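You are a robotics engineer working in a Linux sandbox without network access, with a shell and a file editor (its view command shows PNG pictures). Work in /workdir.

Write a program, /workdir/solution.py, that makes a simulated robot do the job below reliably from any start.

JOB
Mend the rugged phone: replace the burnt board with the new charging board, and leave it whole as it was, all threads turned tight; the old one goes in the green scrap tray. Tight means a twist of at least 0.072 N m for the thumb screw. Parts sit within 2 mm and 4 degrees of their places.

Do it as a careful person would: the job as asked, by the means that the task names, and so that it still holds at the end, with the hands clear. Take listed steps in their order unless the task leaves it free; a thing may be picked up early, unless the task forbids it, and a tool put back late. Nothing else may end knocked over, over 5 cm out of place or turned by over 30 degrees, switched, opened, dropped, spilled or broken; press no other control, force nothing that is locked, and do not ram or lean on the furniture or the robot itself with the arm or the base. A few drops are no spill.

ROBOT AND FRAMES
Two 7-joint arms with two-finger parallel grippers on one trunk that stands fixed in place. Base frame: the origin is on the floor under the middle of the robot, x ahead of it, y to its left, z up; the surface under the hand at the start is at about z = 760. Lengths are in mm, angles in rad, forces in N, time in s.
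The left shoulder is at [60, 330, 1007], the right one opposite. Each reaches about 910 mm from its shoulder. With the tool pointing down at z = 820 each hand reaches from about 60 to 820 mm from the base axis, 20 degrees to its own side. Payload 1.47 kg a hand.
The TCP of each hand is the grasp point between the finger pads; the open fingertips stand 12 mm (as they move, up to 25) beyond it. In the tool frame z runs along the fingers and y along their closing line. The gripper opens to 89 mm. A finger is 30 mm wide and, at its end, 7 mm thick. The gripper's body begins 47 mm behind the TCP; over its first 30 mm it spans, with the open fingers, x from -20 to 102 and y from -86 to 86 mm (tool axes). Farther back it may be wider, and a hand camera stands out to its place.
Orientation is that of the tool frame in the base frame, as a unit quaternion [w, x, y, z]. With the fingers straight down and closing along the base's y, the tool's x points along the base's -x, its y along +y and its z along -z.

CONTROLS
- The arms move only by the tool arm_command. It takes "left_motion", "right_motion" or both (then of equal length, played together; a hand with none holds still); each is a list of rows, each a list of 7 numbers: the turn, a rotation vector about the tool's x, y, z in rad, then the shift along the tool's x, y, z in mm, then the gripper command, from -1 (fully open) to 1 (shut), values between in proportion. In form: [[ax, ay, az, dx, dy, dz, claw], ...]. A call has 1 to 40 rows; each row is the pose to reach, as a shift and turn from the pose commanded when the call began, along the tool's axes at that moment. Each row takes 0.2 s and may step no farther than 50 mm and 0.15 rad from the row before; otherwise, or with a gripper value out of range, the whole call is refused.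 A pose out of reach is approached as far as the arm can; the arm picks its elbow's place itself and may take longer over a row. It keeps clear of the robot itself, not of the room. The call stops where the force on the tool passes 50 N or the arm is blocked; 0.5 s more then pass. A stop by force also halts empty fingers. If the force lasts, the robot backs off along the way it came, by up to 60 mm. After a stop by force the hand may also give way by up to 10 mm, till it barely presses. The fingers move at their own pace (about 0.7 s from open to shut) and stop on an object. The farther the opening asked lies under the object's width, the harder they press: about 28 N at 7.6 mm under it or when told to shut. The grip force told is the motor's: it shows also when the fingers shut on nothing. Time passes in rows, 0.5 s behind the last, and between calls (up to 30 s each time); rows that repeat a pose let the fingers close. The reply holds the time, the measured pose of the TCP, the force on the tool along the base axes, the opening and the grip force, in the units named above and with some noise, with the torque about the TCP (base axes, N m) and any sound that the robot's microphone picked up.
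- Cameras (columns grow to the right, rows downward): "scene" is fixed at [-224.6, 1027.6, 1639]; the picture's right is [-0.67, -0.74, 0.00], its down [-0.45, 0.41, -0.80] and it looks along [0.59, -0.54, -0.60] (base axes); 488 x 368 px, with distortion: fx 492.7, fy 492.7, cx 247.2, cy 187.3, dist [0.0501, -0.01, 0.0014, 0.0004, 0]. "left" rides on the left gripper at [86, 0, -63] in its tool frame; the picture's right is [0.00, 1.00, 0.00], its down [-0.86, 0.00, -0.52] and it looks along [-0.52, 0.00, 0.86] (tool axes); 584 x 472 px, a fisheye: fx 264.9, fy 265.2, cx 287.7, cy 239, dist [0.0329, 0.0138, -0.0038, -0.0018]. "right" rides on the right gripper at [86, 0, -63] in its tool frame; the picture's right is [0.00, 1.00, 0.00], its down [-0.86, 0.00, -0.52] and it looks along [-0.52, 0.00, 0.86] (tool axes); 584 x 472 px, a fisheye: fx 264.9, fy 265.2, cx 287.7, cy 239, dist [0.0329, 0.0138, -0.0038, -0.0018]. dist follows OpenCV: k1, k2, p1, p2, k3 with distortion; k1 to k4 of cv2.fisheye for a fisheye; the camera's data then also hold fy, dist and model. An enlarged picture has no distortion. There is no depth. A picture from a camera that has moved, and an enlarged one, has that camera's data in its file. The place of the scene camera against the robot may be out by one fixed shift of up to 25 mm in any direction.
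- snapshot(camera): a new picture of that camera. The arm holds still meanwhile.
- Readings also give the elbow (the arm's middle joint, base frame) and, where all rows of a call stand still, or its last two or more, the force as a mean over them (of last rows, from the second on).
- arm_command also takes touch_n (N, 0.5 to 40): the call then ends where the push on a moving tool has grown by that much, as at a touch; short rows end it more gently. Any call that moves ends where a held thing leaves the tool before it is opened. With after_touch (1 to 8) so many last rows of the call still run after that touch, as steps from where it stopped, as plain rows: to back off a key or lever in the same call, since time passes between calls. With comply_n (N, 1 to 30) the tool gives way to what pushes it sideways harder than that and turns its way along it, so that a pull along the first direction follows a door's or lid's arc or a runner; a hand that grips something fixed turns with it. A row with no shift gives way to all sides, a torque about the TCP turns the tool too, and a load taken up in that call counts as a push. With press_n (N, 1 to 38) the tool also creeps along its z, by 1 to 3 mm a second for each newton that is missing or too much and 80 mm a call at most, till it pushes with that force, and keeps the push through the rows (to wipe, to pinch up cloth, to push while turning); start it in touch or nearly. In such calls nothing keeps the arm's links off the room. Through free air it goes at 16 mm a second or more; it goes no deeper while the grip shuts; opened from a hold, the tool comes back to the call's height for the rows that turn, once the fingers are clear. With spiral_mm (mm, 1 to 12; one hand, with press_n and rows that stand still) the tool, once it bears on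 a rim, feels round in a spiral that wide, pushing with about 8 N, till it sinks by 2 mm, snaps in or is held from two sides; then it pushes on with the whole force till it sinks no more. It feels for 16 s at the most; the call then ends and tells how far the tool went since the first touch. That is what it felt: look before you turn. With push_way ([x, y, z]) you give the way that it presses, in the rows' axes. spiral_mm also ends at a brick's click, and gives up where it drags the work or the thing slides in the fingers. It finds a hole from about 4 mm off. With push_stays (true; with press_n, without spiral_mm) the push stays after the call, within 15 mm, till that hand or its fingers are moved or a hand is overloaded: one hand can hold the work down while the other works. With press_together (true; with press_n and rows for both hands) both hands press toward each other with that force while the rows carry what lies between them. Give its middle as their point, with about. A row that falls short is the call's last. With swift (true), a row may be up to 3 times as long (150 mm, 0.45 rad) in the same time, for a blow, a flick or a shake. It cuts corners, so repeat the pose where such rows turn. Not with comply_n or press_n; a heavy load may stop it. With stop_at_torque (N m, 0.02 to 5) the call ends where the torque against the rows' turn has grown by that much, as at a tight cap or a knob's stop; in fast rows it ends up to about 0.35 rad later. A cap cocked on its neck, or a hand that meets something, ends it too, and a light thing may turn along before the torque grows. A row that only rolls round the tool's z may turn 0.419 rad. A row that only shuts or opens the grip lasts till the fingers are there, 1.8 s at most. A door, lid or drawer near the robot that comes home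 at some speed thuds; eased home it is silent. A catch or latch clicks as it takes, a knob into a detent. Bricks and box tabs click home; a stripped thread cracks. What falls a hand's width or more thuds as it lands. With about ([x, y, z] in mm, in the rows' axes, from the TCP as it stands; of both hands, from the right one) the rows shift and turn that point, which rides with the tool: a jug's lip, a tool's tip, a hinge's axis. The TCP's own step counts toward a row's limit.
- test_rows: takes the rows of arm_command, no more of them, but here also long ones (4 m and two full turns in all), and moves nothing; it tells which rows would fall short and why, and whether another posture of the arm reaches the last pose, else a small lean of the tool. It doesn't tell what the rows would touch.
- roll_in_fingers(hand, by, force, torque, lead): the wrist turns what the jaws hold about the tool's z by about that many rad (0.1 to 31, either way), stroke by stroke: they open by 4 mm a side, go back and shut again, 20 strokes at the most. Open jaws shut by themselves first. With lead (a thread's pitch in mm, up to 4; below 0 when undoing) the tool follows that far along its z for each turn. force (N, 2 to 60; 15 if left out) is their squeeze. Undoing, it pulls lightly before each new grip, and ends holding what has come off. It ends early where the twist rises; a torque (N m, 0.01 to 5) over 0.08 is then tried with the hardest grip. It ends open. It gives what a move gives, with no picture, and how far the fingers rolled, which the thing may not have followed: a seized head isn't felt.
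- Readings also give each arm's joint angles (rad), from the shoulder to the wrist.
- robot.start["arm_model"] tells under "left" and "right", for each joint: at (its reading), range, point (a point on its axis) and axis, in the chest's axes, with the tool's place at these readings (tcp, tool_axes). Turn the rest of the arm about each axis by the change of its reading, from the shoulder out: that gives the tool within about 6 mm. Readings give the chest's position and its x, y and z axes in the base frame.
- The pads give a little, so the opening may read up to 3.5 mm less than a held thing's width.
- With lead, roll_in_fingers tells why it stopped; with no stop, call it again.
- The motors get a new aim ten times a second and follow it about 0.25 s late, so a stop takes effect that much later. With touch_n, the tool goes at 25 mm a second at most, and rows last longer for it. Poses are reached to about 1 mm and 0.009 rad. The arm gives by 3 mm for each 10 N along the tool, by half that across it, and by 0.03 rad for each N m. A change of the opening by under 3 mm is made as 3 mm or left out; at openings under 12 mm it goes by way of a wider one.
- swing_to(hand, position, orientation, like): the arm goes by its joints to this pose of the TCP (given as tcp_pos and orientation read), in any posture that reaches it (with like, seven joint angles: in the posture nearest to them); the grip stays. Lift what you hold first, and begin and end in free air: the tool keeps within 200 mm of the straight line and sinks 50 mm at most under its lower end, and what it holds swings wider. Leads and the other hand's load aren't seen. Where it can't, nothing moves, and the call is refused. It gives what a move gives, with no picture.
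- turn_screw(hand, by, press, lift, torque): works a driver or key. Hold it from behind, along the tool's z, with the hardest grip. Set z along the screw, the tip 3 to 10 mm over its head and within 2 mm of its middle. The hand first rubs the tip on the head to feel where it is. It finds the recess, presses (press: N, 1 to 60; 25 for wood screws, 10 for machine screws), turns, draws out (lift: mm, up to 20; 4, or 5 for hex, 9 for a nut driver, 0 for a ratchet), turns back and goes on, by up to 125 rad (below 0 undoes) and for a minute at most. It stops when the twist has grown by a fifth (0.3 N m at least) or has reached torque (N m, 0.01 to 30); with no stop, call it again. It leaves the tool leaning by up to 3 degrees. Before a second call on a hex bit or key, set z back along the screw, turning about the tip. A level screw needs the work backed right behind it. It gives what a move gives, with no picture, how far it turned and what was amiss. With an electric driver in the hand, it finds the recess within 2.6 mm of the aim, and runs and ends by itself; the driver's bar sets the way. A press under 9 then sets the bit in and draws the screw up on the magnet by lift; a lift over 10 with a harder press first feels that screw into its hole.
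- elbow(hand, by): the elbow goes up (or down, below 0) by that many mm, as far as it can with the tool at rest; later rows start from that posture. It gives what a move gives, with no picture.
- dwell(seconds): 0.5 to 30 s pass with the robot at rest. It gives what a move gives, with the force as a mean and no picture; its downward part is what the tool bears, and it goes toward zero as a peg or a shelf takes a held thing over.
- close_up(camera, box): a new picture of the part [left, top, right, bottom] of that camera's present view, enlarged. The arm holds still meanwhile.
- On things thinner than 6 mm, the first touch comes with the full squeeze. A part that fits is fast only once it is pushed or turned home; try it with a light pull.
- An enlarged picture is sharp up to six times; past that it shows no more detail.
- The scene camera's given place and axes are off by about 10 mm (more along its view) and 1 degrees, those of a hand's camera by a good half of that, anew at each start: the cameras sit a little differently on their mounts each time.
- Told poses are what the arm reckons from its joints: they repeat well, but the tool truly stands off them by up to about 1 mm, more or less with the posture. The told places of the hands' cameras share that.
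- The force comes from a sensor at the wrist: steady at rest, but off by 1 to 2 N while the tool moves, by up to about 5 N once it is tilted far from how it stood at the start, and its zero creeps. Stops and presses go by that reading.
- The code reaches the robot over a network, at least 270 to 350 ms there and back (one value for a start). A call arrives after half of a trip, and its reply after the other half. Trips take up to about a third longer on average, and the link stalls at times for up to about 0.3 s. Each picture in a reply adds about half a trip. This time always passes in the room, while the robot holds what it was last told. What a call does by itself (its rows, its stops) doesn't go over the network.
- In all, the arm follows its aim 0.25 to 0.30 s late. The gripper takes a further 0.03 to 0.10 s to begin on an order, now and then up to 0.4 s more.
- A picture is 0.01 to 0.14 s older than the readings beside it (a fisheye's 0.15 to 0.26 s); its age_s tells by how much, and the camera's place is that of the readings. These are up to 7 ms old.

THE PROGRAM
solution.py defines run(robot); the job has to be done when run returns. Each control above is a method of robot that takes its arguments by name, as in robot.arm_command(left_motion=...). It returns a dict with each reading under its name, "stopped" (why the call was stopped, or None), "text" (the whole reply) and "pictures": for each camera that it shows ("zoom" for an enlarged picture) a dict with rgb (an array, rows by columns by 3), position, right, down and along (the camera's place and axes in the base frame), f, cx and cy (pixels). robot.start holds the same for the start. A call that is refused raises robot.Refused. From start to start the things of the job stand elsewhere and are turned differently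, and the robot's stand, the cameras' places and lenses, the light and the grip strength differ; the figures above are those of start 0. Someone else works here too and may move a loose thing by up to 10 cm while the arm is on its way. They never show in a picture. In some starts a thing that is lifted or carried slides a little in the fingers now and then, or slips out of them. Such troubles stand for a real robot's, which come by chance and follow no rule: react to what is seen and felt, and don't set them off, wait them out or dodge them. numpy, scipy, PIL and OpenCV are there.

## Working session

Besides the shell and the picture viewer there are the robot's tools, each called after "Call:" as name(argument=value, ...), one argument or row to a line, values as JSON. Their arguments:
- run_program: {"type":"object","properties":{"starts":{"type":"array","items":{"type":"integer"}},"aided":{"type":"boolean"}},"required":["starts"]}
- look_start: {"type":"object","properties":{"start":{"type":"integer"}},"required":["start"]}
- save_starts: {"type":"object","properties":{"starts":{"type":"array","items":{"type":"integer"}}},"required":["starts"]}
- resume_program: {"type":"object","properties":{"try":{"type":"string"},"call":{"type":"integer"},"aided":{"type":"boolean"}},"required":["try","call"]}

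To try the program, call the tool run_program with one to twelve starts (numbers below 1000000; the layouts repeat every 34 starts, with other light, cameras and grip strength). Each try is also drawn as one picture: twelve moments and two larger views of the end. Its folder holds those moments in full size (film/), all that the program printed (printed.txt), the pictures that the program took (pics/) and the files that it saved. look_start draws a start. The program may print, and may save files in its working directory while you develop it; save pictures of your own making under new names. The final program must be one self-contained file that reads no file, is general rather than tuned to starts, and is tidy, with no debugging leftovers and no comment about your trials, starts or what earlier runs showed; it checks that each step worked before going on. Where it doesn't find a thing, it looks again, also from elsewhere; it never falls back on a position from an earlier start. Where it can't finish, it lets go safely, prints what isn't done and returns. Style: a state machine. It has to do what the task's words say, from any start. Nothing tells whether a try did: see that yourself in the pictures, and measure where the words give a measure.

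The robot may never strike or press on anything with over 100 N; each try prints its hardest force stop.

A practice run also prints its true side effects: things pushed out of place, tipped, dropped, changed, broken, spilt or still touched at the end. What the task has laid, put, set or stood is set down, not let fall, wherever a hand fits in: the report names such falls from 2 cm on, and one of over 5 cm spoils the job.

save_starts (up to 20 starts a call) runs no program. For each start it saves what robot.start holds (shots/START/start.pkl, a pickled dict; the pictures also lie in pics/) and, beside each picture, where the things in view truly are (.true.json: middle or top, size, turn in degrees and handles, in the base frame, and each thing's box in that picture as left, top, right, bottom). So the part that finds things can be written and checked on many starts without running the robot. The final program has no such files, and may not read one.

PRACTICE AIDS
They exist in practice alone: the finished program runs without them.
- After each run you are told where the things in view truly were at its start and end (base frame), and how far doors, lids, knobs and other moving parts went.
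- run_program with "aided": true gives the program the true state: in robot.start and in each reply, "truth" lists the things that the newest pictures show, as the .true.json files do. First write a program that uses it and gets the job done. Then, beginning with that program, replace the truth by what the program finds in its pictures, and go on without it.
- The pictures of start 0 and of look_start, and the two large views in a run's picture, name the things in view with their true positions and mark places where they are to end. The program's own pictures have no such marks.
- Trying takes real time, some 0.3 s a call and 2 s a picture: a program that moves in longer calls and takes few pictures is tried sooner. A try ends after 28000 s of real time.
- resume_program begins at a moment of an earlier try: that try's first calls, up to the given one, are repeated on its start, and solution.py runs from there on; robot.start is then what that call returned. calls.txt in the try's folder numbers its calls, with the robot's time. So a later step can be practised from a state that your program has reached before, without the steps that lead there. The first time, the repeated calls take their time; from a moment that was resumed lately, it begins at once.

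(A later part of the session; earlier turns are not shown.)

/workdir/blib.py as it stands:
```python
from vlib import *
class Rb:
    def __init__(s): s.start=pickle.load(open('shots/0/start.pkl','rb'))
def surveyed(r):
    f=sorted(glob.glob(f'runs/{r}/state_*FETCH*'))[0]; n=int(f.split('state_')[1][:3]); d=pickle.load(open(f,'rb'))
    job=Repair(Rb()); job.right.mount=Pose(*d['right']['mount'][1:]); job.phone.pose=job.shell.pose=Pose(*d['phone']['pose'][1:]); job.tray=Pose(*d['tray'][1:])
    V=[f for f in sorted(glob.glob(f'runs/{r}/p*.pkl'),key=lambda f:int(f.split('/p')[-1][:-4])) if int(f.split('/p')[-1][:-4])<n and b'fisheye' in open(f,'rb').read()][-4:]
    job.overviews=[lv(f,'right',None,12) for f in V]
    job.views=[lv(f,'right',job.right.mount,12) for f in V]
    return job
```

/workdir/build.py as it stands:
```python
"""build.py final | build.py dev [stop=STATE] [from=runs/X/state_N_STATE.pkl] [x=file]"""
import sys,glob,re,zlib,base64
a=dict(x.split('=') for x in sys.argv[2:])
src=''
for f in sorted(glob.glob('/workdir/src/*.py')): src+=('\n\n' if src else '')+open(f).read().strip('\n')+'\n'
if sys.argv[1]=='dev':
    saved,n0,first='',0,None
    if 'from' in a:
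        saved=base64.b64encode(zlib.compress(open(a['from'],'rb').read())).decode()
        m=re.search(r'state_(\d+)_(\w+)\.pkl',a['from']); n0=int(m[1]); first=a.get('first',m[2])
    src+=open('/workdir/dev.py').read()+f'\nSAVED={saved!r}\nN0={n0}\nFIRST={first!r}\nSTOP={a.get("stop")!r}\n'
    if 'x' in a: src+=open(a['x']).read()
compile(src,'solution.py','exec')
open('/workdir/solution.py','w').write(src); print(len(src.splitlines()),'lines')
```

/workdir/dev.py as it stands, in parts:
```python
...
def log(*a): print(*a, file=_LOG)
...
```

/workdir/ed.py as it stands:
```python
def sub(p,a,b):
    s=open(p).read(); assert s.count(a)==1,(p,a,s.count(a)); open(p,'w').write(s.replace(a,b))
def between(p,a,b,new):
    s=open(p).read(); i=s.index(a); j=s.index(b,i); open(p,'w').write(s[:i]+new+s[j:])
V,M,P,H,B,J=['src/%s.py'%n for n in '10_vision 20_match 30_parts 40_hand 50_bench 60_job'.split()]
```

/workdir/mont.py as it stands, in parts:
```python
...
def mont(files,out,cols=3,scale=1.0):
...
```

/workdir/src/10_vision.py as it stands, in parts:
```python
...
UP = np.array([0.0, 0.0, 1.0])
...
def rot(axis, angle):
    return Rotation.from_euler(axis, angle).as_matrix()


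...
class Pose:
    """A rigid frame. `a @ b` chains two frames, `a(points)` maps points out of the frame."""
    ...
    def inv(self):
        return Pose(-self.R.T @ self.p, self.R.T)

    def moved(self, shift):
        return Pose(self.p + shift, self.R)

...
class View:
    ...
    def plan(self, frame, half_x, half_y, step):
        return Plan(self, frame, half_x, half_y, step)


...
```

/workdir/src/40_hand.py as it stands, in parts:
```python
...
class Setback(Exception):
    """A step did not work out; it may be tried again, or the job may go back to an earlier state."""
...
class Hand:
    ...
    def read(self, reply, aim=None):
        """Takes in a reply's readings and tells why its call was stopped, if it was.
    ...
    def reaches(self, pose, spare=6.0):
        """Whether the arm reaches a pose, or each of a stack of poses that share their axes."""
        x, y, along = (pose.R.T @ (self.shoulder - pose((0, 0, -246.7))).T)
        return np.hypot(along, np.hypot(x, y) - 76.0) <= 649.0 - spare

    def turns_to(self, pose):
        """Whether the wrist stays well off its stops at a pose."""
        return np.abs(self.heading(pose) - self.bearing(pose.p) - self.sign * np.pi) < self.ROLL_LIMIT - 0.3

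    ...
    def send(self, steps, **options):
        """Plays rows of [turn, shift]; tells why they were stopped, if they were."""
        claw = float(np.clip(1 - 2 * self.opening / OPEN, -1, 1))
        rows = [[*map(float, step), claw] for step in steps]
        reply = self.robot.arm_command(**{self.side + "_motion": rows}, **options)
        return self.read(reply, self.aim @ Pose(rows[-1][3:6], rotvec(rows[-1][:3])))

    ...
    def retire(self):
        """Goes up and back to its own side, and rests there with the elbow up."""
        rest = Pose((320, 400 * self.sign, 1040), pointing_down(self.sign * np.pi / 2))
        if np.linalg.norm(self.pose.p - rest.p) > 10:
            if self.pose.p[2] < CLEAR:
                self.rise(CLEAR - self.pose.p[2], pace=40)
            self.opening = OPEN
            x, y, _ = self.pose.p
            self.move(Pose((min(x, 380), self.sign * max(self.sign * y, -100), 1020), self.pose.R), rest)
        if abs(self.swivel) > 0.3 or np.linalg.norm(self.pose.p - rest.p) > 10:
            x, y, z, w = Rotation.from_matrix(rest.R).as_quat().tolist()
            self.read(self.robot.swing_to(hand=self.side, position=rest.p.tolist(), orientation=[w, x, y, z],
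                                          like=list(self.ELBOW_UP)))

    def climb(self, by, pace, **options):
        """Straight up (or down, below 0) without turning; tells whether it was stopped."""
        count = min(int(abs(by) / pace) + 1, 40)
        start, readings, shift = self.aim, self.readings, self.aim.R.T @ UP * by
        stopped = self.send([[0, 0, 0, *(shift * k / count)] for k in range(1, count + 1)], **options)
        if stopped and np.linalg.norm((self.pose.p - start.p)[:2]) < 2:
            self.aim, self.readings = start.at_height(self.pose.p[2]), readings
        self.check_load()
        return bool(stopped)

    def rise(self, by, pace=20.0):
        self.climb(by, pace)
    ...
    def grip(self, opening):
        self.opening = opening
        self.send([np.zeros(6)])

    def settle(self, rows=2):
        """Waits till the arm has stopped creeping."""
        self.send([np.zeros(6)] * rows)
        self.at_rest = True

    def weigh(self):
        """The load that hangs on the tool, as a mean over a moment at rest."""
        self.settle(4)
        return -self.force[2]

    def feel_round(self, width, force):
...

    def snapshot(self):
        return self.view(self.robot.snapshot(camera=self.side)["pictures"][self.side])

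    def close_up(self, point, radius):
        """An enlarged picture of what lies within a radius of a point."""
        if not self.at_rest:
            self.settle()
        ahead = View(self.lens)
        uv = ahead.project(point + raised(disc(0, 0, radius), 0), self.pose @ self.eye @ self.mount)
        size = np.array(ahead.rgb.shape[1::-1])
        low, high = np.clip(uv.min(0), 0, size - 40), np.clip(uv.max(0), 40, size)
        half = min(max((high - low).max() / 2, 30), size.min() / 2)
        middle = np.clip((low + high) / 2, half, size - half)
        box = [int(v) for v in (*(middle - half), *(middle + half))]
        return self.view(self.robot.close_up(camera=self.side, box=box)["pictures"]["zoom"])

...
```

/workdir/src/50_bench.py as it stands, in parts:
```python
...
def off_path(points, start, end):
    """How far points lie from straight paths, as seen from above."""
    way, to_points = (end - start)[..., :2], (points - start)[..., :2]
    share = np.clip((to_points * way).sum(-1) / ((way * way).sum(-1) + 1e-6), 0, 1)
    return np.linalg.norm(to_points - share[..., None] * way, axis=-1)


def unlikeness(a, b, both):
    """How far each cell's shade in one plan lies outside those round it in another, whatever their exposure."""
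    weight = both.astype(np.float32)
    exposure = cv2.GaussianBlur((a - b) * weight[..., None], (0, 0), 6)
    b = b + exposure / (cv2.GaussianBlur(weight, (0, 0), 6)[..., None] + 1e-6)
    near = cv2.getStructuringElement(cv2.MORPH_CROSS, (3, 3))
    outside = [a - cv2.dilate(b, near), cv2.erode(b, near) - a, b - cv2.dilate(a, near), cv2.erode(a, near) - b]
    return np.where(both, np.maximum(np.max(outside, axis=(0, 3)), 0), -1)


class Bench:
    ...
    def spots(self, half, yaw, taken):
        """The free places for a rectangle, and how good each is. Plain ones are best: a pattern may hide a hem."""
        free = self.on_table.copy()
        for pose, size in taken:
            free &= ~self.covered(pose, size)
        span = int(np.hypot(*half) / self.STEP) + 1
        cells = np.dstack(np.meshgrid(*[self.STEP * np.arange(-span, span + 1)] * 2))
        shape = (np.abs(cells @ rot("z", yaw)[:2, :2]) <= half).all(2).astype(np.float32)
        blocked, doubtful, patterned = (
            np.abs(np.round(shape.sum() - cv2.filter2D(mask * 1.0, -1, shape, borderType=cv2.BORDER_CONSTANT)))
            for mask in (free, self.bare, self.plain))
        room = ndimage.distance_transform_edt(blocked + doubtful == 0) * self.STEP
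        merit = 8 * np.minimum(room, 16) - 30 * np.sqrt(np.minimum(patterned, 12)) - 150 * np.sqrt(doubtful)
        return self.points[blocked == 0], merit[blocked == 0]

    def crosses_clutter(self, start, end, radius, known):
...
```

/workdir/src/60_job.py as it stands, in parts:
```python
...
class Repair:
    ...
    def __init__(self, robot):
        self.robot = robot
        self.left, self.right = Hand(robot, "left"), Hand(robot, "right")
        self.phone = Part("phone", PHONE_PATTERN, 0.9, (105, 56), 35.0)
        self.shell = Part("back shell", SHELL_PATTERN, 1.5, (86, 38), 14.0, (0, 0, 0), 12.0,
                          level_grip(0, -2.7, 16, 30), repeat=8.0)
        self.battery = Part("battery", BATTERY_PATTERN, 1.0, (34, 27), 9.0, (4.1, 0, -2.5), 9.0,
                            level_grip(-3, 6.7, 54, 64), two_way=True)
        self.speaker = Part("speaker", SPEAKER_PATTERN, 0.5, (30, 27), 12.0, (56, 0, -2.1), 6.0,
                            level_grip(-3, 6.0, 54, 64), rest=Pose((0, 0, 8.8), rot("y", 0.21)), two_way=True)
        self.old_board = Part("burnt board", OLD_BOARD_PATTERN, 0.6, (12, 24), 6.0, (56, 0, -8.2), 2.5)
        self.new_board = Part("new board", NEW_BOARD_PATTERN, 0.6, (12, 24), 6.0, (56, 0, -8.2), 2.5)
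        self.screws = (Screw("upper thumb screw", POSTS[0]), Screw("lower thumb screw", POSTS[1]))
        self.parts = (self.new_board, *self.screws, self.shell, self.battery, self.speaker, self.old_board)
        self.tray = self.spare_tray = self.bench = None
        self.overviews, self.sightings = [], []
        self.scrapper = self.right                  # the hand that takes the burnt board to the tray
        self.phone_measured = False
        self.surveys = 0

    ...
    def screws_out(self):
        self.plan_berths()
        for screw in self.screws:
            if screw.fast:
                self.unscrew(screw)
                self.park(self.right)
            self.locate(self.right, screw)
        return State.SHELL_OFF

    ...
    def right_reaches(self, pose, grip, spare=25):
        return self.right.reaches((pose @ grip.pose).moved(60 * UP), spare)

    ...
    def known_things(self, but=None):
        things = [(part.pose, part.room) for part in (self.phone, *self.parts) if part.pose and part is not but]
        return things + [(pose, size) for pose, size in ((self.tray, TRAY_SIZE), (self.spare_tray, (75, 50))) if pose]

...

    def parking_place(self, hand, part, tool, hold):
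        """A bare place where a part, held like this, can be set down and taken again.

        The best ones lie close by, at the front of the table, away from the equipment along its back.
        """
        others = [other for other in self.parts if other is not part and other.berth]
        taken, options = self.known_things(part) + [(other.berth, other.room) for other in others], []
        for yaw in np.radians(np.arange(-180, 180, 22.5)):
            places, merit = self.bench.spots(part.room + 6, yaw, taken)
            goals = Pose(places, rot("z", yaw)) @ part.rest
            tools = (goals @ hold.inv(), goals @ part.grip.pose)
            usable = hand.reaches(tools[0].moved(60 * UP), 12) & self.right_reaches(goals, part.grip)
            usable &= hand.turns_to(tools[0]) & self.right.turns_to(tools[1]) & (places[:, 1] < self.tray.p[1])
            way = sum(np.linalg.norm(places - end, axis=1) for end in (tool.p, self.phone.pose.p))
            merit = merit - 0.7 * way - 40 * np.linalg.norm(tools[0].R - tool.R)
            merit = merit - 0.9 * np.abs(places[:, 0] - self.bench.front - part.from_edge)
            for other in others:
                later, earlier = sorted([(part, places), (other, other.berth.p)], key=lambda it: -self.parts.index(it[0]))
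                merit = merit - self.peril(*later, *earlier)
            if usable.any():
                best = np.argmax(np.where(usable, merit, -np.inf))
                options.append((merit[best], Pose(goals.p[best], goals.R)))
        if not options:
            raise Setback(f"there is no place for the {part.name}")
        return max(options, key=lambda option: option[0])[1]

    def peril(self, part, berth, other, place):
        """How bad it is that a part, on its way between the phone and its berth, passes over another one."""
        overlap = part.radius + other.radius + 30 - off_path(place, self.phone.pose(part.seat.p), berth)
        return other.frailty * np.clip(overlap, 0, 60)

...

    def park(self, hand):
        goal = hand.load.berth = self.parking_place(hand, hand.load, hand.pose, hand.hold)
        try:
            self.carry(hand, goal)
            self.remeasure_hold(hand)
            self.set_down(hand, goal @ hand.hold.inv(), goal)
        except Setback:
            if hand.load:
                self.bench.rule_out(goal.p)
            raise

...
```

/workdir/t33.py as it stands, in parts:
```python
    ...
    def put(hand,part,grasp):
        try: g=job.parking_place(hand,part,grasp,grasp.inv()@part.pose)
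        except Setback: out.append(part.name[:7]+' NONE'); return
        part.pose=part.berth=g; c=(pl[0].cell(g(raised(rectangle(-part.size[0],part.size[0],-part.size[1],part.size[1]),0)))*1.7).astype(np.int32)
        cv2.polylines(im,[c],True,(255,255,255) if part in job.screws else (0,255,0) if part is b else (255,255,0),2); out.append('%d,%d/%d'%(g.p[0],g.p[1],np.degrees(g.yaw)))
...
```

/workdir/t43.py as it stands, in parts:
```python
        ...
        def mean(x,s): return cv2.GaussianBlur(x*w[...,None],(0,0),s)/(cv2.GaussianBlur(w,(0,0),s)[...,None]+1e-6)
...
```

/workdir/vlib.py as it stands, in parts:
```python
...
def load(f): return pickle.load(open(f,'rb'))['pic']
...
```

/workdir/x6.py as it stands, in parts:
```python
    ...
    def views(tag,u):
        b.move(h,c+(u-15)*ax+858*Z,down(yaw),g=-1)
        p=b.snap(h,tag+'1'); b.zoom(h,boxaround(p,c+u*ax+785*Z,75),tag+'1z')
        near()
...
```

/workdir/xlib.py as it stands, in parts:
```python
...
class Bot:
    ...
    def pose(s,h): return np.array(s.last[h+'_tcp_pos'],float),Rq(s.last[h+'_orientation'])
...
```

View /workdir/v/a.png

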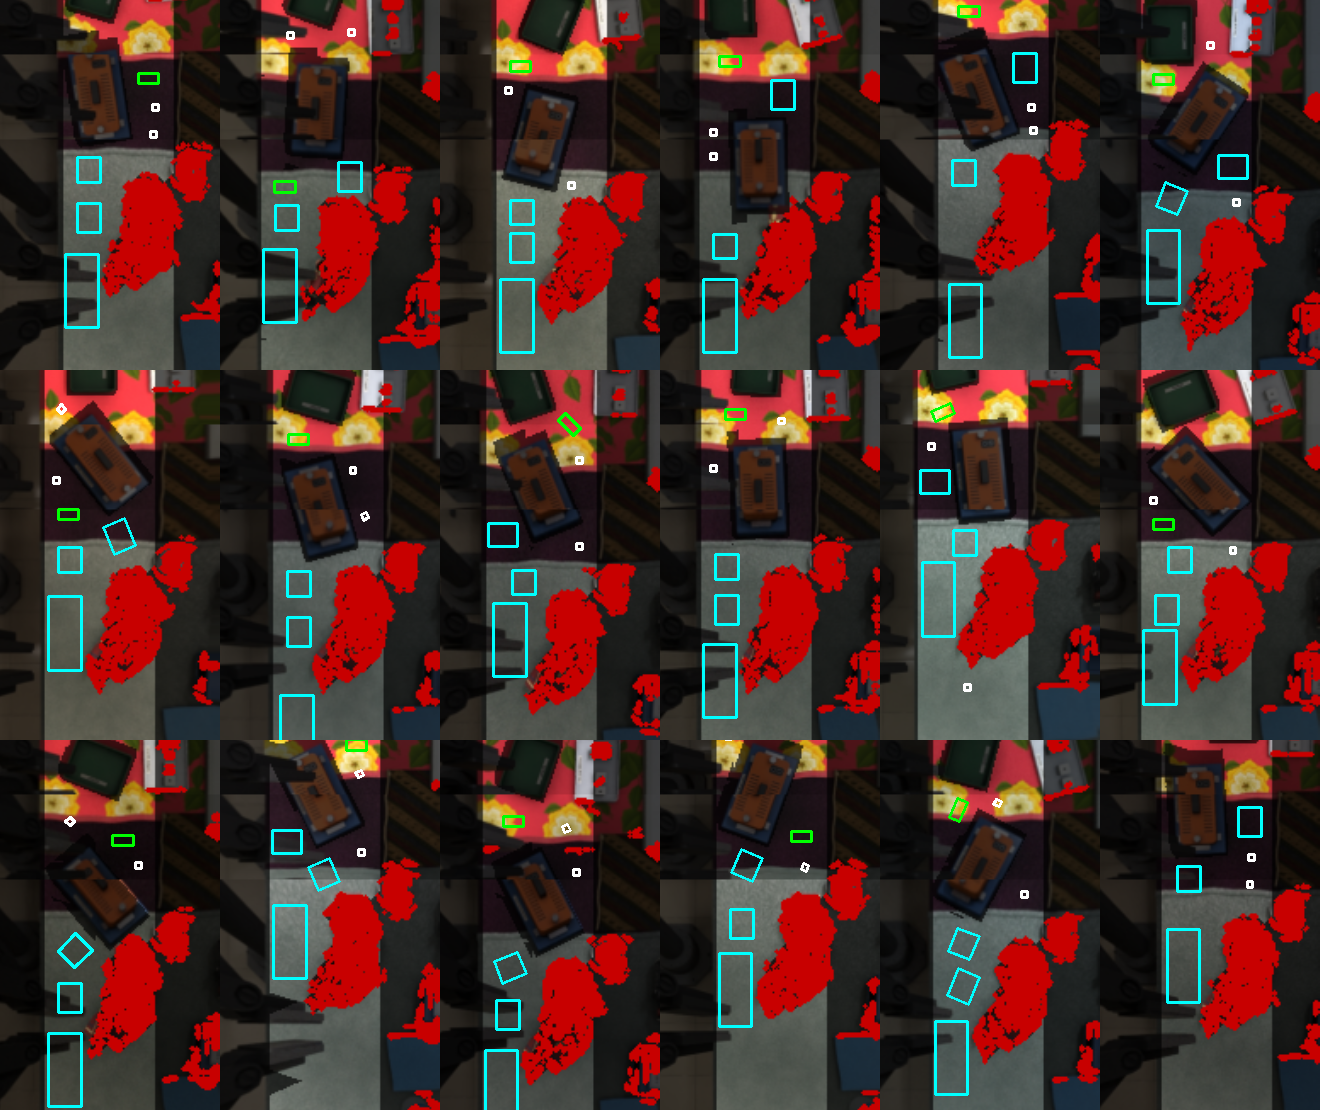

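```bash
cd /workdir && ls shots/5 shots/5/pics; python3 - <<'EOF'
import json,glob
for f in glob.glob('shots/5/**/*scene*.true.json',recursive=True):
    d=json.load(open(f))
    for t in (d['things'] if isinstance(d,dict) else d): print({k:v for k,v in t.items() if k!='box'})
EOF
cat > t44.py <<'EOF'
from blib import *
job=surveyed('029_start114')
best=None
hs=np.arange(0,70,3)
cost=[]
for h in hs:
    pl=[v.plan(Pose((720,-470,760+h)),150,200,1.5) for v in job.views[:2]]
    s=[np.log(p.rgb+25) for p in pl]; d=s[0]-s[1]; d-=cv2.GaussianBlur(d,(0,0),10)
    cost.append(cv2.GaussianBlur(np.abs(d).sum(2),(0,0),3))
H=hs[np.argmin(cost,0)]
im=cv2.applyColorMap((H*255/69).astype(np.uint8),cv2.COLORMAP_JET)
p=job.views[0].plan(Pose((720,-470,775)),150,200,1.5)
red=(p.rgb[...,0]>1.3*p.rgb[...,1]); print(np.percentile(H[red],[10,50,90,97]))
mont([cv2.resize(x,None,fx=2,fy=2)[::-1] for x in (p.rgb[...,::-1].astype(np.uint8),im)],'v/a.png',2)
EOF
python3 t44.py
```

```text
shots/5:
pics
start.pkl

shots/5/pics:
000_left.json
000_left.png
000_left.true.json
000_right.json
000_right.png
000_right.true.json
000_scene.json
000_scene.png
000_scene.true.json
{'name': 'phone holder', 'centre': [561.0, -99.0, 769.0], 'size': [210.0, 112.0, 19.0], 'yaw': -81.0, 'tilt': 0, 'foot_top_z': [760.0, 779.0]}
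{'name': 'rugged phone', 'centre': [561.0, -99.0, 783.0], 'size': [172.0, 76.0, 21.0], 'yaw': -81.0, 'tilt': 0, 'foot_top_z': [772.0, 793.0]}
{'name': 'charging board', 'centre': [715.0, 235.0, 774.0], 'size': [24.0, 48.0, 6.0], 'yaw': -85.0, 'tilt': 0, 'foot_top_z': [771.0, 777.0]}
{'name': 'back shell', 'centre': [561.0, -99.0, 794.0], 'size': [172.0, 76.0, 26.0], 'yaw': -81.0, 'tilt': 0, 'foot_top_z': [781.0, 807.0]}
{'name': 'thumb screw', 'centre': [549.0, -23.0, 797.0], 'size': [14.0, 14.0, 16.0], 'yaw': -81.0, 'tilt': 0, 'foot_top_z': [789.0, 805.0]}
{'name': 'thumb screw', 'centre': [572.0, -176.0, 797.0], 'size': [14.0, 14.0, 16.0], 'yaw': -81.0, 'tilt': 0, 'foot_top_z': [789.0, 805.0]}
{'name': 'green scrap tray', 'top': [559.0, 157.0, 764.0], 'size': [116.0, 86.0], 'yaw': -106.0}
{'name': 'scrap tray', 'centre': [559.0, 157.0, 772.0], 'size': [130.0, 100.0, 24.0], 'yaw': -106.0, 'tilt': 0, 'foot_top_z': [760.0, 784.0]}
{'name': 'red cloth', 'centre': [659.0, -418.0, 786.0], 'corners': [[712.0, -357.0, 790.0], [639.0, -333.0, 800.0], [568.0, -506.0, 775.0], [653.0, -543.0, 770.0]], 'top_z': 831.0, 'own_corners': [[668.0, -339.0, 762.0], [680.0, -423.0, 775.0], [609.0, -487.0, 760.0], [589.0, -521.0, 812.0]], 'lies_open': 0.22}
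{'name': 'spare part tray', 'centre': [712.0, 200.0, 767.0], 'size': [150.0, 100.0, 14.0], 'yaw': -85.0, 'tilt': 0, 'foot_top_z': [760.0, 774.0]}
{'name': 'screw dish', 'centre': [765.0, -275.0, 767.0], 'size': [80.0, 78.0, 14.0], 'yaw': -90.0, 'tilt': 0, 'foot_top_z': [760.0, 774.0]}
[ 0. 39. 63. 69.]
```

View /workdir/v/a.png

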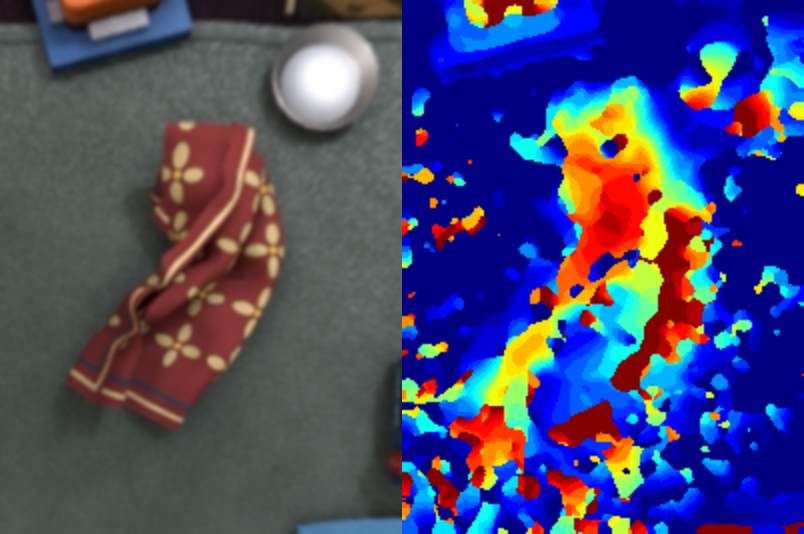

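```bash
cd /workdir && python3 - <<'EOF'
from ed import *
between(J,'    def parking_place','    def park(','''    def best_berth(self, hand, part, tool, hold):
        """The best place, as (merit, pose), where a part that is held like this can be set down and taken again."""
        others = [other for other in self.parts if other is not part and other.berth]
        taken, options = self.known_things(part) + [(other.berth, other.room) for other in others], []
        places, home = self.bench.points, self.phone.pose(part.seat.p)
        cost = 0.7 * sum(np.linalg.norm(places - end, axis=2) for end in (tool.p, home))
        cost += 0.9 * np.abs(places[..., 0] - self.bench.front - part.from_edge) + 2 * self.bench.clutter_from(home)
        for other in others:
            if self.parts.index(other) < self.parts.index(part):
                cost += peril(part, home, places, other, other.berth.p)
            else:
                cost += peril(other, self.phone.pose(other.seat.p), other.berth.p, part, places)
        for yaw in np.radians(np.arange(-180, 180, 22.5)):
            free, merit = self.bench.spots(part.room + 6, yaw, taken)
            goals = Pose(places[free], rot("z", yaw)) @ part.rest
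            tools = (goals @ hold.inv(), goals @ part.grip.pose)
            usable = hand.reaches(tools[0].moved(60 * UP), 12) & self.right_reaches(goals, part.grip)
            usable &= hand.turns_to(tools[0]) & self.right.turns_to(tools[1]) & (goals.p[:, 1] < self.tray.p[1])
            merit = (merit - cost)[free] - 40 * np.linalg.norm(tools[0].R - tool.R)
            if usable.any():
                best = np.argmax(np.where(usable, merit, -np.inf))
                options.append((merit[best], Pose(goals.p[best], goals.R)))
        if not options:
            raise Setback(f"there is no place for the {part.name}")
        return max(options, key=lambda option: option[0])

    def plan_berths(self):
        """Reserves a place for each part that comes out, giving first choice to the largest or to the last ones."""
        self.old_board.berth, plans = self.tray, []
        for order in ((self.shell, *self.screws, self.speaker, self.battery),
                      (self.speaker, self.battery, *self.screws, self.shell)):
            total = 0
            for part in order:
                part.berth = None
            for part in order:
                grasp = self.phone.pose @ part.seat @ part.grip.pose
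                merit, part.berth = self.best_berth(self.right, part, grasp, part.grip.pose.inv())
                total += merit
            plans.append((total, {part: part.berth for part in order}))
        for part, berth in max(plans, key=lambda plan: plan[0])[1].items():
            part.berth = berth

''')
sub(J,'''        goal = hand.load.berth = self.parking_place(hand, hand.load, hand.pose, hand.hold)
''','''        goal = hand.load.berth = self.best_berth(hand, hand.load, hand.pose, hand.hold)[1]
''')
sub(J,'''        self.plan_berths()
''','''        if not self.shell.berth:
            self.plan_berths()
''')
sub(B,'''def unlikeness(''','''def peril(part, start, end, other, place):
    """How bad it is that a part is carried past another one, onto which it might fall."""
    return other.frailty * np.clip(part.radius + other.radius + 30 - off_path(place, start, end), 0, 60)


def unlikeness(''')
sub(B,'''        merit = 8 * np.minimum(room, 16) - 30 * np.sqrt(np.minimum(patterned, 12)) - 150 * np.sqrt(doubtful)
        return self.points[blocked == 0], merit[blocked == 0]
''','''        return blocked == 0, 9 * np.minimum(room, 20) - 30 * np.sqrt(patterned.clip(0, 12)) - 150 * np.sqrt(doubtful)

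    def clutter_from(self, start):
        """How many mm of the straight way from a point to each place lead over raised things."""
        ways = np.linspace(start, self.points, 20)
        cells = ((ways - self.points[0, 0]) / self.STEP)[..., 1::-1]
        share = ndimage.map_coordinates(self.raised * 1.0, np.moveaxis(cells, 3, 0), order=0).mean(0)
        return share * np.linalg.norm(self.points - start, axis=2)
''')
sub(B,'"""The free places for a rectangle, and how good each is. Plain ones are best: a pattern may hide a hem."""','"""Which places are free for a rectangle, and how good each is: bare, plain and roomy ones are best."""')
sub(J,'self.parts = (self.new_board, *self.screws, self.shell, self.battery, self.speaker, self.old_board)','''self.parts = (self.new_board, *self.screws, self.shell, self.battery, self.speaker,
                      self.old_board)               # in the order in which they are moved''')
s=open('t33.py').read().replace("job.parking_place(hand,part,grasp,grasp.inv()@part.pose)","job.best_berth(hand,part,grasp,grasp.inv()@part.pose)[1]"); open('t33.py','w').write(s)
EOF
python3 t33.py 029_start{107,108,109,110,111,112,113,114,115,116,117,118} 028_start{101,102,103,104,105,106} | cut -c1-130 | tail -3
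```

```text
104 [791. 279.] 582,-210/-89 558,146/-112 566,-450/-89 702,-110/-112 578,-366/-89 602,-282/-89 14.7s
105 [798.  97.] 583,-34/157 675,-18/-112 739,-222/-89 579,-398/-89 567,-538/-180 691,-302/-45 14.4s
106 [780. 194.] 528,166/-89 688,-54/-89 688,-126/-89 536,-334/-89 652,-214/-89 540,-198/-89 11.8s
```

View /workdir/v/a.png

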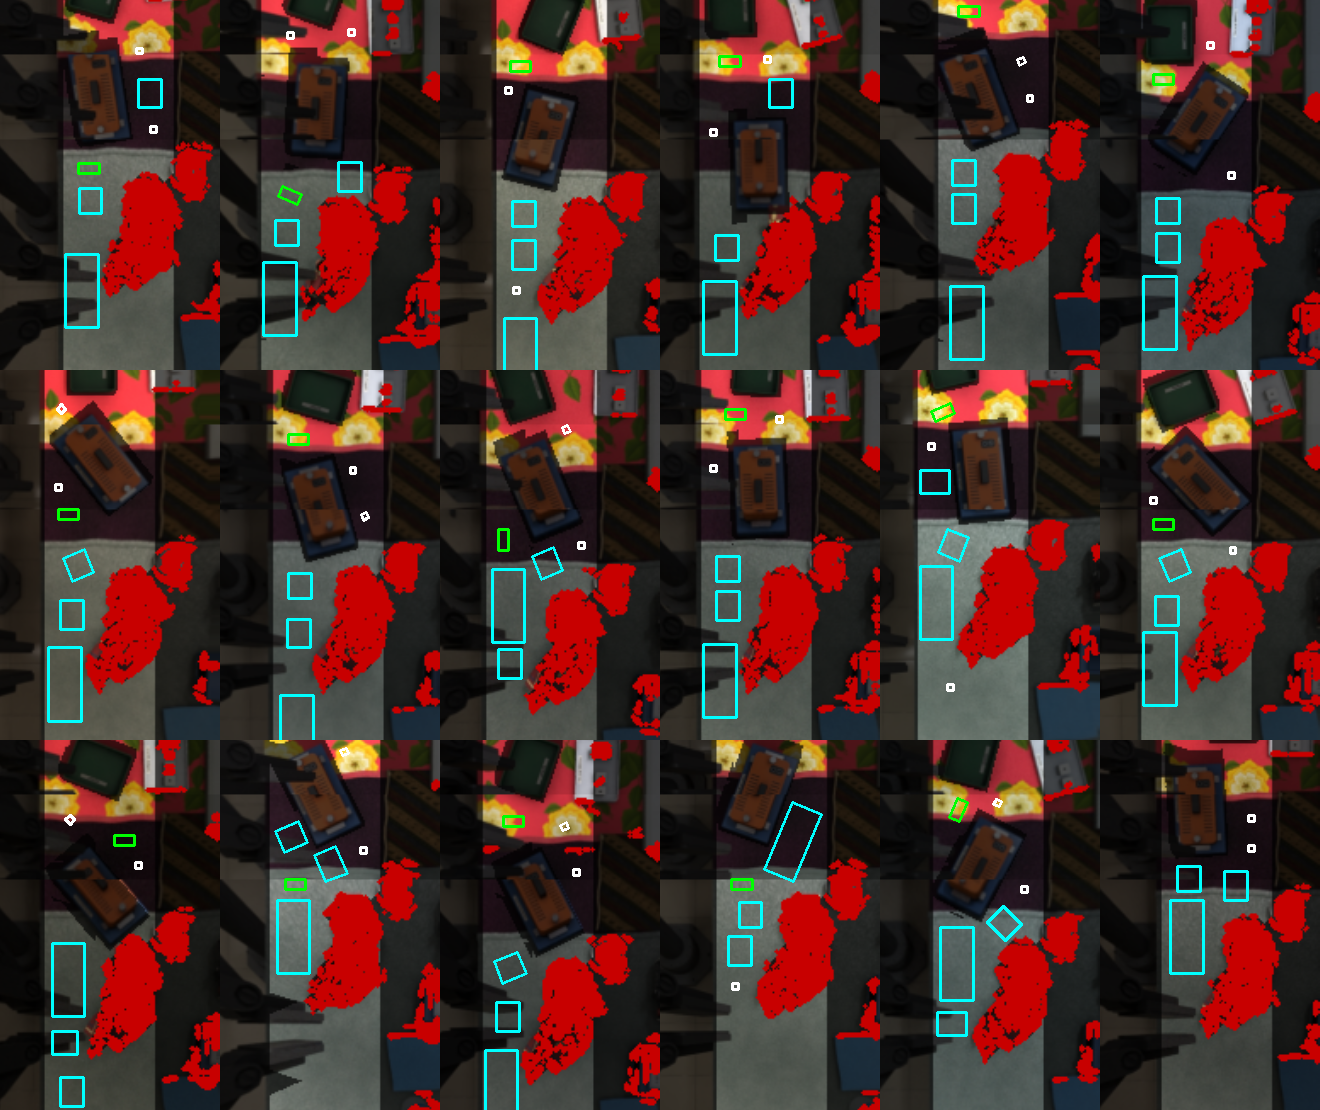

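```bash
cd /workdir && grep -n "swing_to\|SETBACK" -A1 runs/029_start115/log.txt | cut -c1-250 | head -20; grep -c "swing_to" runs/029_*/log.txt; grep -h "JOINTS" runs/029_start115/log.txt | head -30 | cut -c1-90
```

```text
15:  #3 t12 r swing_to {'hand': 'right', 'position': [320.0, -400.0, 1040.0], 'orientation': [0.0, 0.7071067811865475, 0.7071067811865477, 0.0], 'like': [-0.26, -0.75, 0.0, 2.45, 0.0, 1.44, -1.83]} -> [319.9, -399.8, 1039.9] F[0.2, -0.1, -0.1] Mz 0.0
16-  #4 t16 r 15r[  -0.35    0.35    1.54 -149.41  269.4    33.74    0.73]  -> [589.8, -549.5, 1007.0] F[0.2, 0.1, 0.3] Mz -0.02 w11.6/0 j7 -0.63  
--
80:  REFUSED swing_to it found no way there; nothing moved
81:SETBACK Refused it found no way there; nothing moved
82-Traceback (most recent call last):
--
96:    self.read(self.robot.swing_to(hand=self.side, position=rest.p.tolist(), orientation=[w, x, y, z],
97-              ~~~~~~~~~~~~~~~~~~~^^^^^^^^^^^^^^^^^^^^^^^^^^^^^^^^^^^^^^^^^^^^^^^^^^^^^^^^^^^^^^^^^^^^
--
130:  #34 t72 r swing_to {'hand': 'right', 'position': [320.0, -400.0, 1040.0], 'orientation': [0.0, 0.7071067811865475, 0.7071067811865477, 0.0], 'like': [-0.26, -0.75, 0.0, 2.45, 0.0, 1.44, -1.83]} -> [319.9, -400.2, 1039.9] F[-0.1, -0.1, -0.3] Mz 
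131-  #35 t81 l 20r[   0.16    0.23   -1.18  559.06 -288.52   59.92   -1.  ]  -> [609.3, -158.4, 980.8] F[-0.2, -0.5, -1.2] Mz 0.01 w88.8/0 j7 0.60  
--
175:  #56 t125 l swing_to {'hand': 'left', 'position': [320.0, 400.0, 1040.0], 'orientation': [0.0, -0.7071067811865475, 0.7071067811865477, 0.0], 'like': [-0.26, -0.75, 0.0, 2.45, 0.0, 1.44, -1.83]} -> [320.3, 400.4, 1040.3] F[-0.4, -0.2, 0.0] Mz -0
176-STATE SCREWS_OUT after call 56
--
878:  #372 t834 r swing_to {'hand': 'right', 'position': [320.0, -400.0, 1040.0], 'orientation': [0.0, 0.7071067811865475, 0.7071067811865477, 0.0], 'like': [-0.26, -0.75, 0.0, 2.45, 0.0, 1.44, -1.83]} -> [320.4, -399.8, 1040.2] F[-0.2, 0.4, -0.1] Mz
runs/029_start107/log.txt:4
runs/029_start108/log.txt:4
runs/029_start109/log.txt:2
runs/029_start110/log.txt:5
runs/029_start111/log.txt:4
runs/029_start112/log.txt:4
runs/029_start113/log.txt:4
runs/029_start114/log.txt:4
runs/029_start115/log.txt:6
runs/029_start116/log.txt:4
runs/029_start117/log.txt:5
runs/029_start118/log.txt:4
      JOINTS [-0.044, -0.744, -0.157, 2.447, -0.105, 1.433, -1.714] [-101.2, 331.0, 1258.0
      JOINTS [-2.573, 0.911, 2.597, 2.426, -0.421, 1.55, -1.346] [-97.0, -462.8, 1222.0]
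      JOINTS [-0.426, 0.059, -0.017, 2.002, 0.293, 0.698, -0.628] [123.1, -359.9, 1295.9]
      JOINTS [-0.328, 0.454, 0.728, 1.829, -0.354, 0.995, -0.7] [226.1, -350.0, 1253.0]
      JOINTS [-2.379, 1.012, 2.51, 2.412, -0.527, 1.628, -1.218] [-82.1, -509.0, 1197.9]
      JOINTS [-2.079, -0.52, 2.262, 1.817, 0.454, 1.031, -1.241] [180.0, -197.0, 1245.0]
      JOINTS [-2.559, 0.916, 2.592, 2.424, -0.428, 1.557, -1.34] [-96.0, -466.1, 1221.0]
      JOINTS [0.443, 0.948, 0.759, 0.808, -0.738, 1.333, 0.599] [279.1, 185.9, 1146.9]
      JOINTS [-0.096, 0.899, 0.588, 1.339, -0.932, 0.688, 0.841] [317.9, 326.0, 1155.0]
      JOINTS [0.806, 1.086, 0.529, 0.843, -0.97, 1.171, 1.368] [235.1, 109.0, 1103.0]
      JOINTS [0.482, -0.84, -0.44, 2.443, -0.29, 1.484, -1.265] [-95.1, 436.0, 1237.9]
      JOINTS [0.024, 0.433, 0.332, 1.763, -0.166, 0.972, -1.538] [228.1, -309.0, 1251.9]
      JOINTS [-0.106, 0.173, 0.356, 2.204, -0.091, 0.778, -1.264] [160.0, -322.0, 1287.1]
      JOINTS [-0.436, 0.223, 0.375, 2.136, -0.113, 0.806, -1.958] [170.0, -360.1, 1282.1]
      JOINTS [-0.079, 0.459, 0.452, 1.752, -0.236, 0.988, -1.497] [232.8, -321.3, 1249.0]
      JOINTS [-0.583, 0.204, 0.178, 2.051, -0.042, 0.892, -1.955] [157.1, -382.9, 1283.0]
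      JOINTS [-0.045, 0.475, 0.41, 1.766, -0.227, 0.955, -1.501] [237.0, -317.2, 1246.2]
      JOINTS [-0.735, 0.545, 0.098, 1.595, -0.059, 1.004, -2.232] [209.2, -458.0, 1230.9]
      JOINTS [-0.103, 0.483, 0.372, 1.737, -0.209, 0.965, -1.614] [240.0, -329.1, 1244.0]
      JOINTS [-0.009, 0.239, -0.063, 2.096, -0.075, 0.635, 0.394] [179.9, -334.0, 1279.0]
      JOINTS [-0.33, 0.543, 0.497, 1.716, 0.112, 0.995, -1.789] [248.9, -367.9, 1234.2]
      JOINTS [0.745, 0.532, -0.054, 1.85, -0.079, 0.419, 0.246] [203.9, -200.1, 1232.9]
      JOINTS [0.068, 0.445, 0.241, 1.77, -0.131, 0.941, -1.602] [230.9, -305.8, 1249.0]
      JOINTS [-0.257, 0.19, 0.255, 2.234, 0.436, 0.773, -1.901] [165.0, -343.9, 1285.1]
      JOINTS [-0.14, 0.588, 0.293, 1.676, 0.209, 1.002, -1.969] [264.1, -343.1, 1222.9]
      JOINTS [0.243, 0.283, -0.356, 2.101, -0.065, 0.613, 0.745] [189.9, -316.9, 1274.8]
      JOINTS [-0.042, 0.482, 0.227, 1.808, -0.098, 0.866, -1.361] [241.9, -326.1, 1243.1]
      JOINTS [-0.728, 0.686, -0.01, 1.443, 0.005, 1.014, -2.309] [228.1, -481.0, 1200.8]
      JOINTS [-0.113, 0.356, 0.304, 1.902, -0.138, 0.902, -1.646] [210.0, -331.2, 1264.0]
      JOINTS [-0.459, 0.246, 0.051, 2.08, -0.009, 0.812, -1.981] [171.0, -382.0, 1278.0]
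```

```bash
cd /workdir && python3 - <<'EOF'
from ed import *
between(H,'''        if abs(self.swivel) > 0.3 or''','    def climb','''        if abs(self.swivel) > 0.3 or np.linalg.norm(self.pose.p - rest.p) > 10:
            swung = any(self.swing(rest.moved((ahead, 0, 0))) for ahead in (0, 100, -60))
            if not swung and np.linalg.norm(self.pose.p - rest.p) > 100:
                raise Setback(f"the {self.side} arm finds no way back")

    def swing(self, pose):
        """Goes to a pose by the joints, ending with the elbow up; tells whether there was a way."""
        x, y, z, w = Rotation.from_matrix(pose.R).as_quat().tolist()
        try:
            self.read(self.robot.swing_to(hand=self.side, position=pose.p.tolist(), orientation=[w, x, y, z],
                                          like=list(self.ELBOW_UP)))
        except self.robot.Refused:
            return False
        return True

''')
sub(H,'''    def settle(self, rows=2):
        """Waits till the arm has stopped creeping."""
        self.send([np.zeros(6)] * rows)
        self.at_rest = True

    def weigh(self):
        """The load that hangs on the tool, as a mean over a moment at rest."""
        self.settle(4)
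        return -self.force[2]
''','''    def settle(self):
        """Waits till the arm has stopped creeping."""
        if not self.at_rest:
            self.send([np.zeros(6)] * 2)
        self.at_rest = True

    def weigh(self):
        """The load that hangs on the tool, as a mean over a moment at rest."""
        self.send([np.zeros(6)] * 4)
        self.at_rest = True
        return -self.force[2]
''')
sub(H,'''        if not self.at_rest:
            self.settle()
        ahead''','''        self.settle()
        ahead''')
sub(H,'''    def snapshot(self):
''','''    def snapshot(self):
        self.settle()
''')
EOF
cat runs/029_*/log.txt | grep discs | awk '{print $2}' | sort | uniq -c | awk '{printf "%s:%s ",$2,$1}'
python3 build.py dev
```

```text
-0.00:1 0.05:1 0.16:3 0.18:2 0.21:3 0.22:2 0.23:5 0.24:2 0.25:1 0.26:1 0.27:2 0.28:1 0.30:5 0.31:6 0.32:4 0.33:6 0.34:2 0.36:1 0.38:1 0.40:2 0.41:1 0.42:1 0.43:1 0.44:1 0.47:4 0.48:4 0.49:3 0.50:3 0.52:4 0.54:3 0.56:1 0.57:3 0.58:2 0.59:3 0.60:4 0.61:2 0.62:6 0.64:1 0.65:5 0.66:1 0.67:2 0.68:4 0.70:7 0.71:5 0.73:3 0.74:7 0.75:2 0.76:5 0.77:3 0.78:6 0.79:4 0.80:2 0.81:1 0.84:2 0.88:2 0.89:3 0.90:3 0.91:1 1757 lines
```

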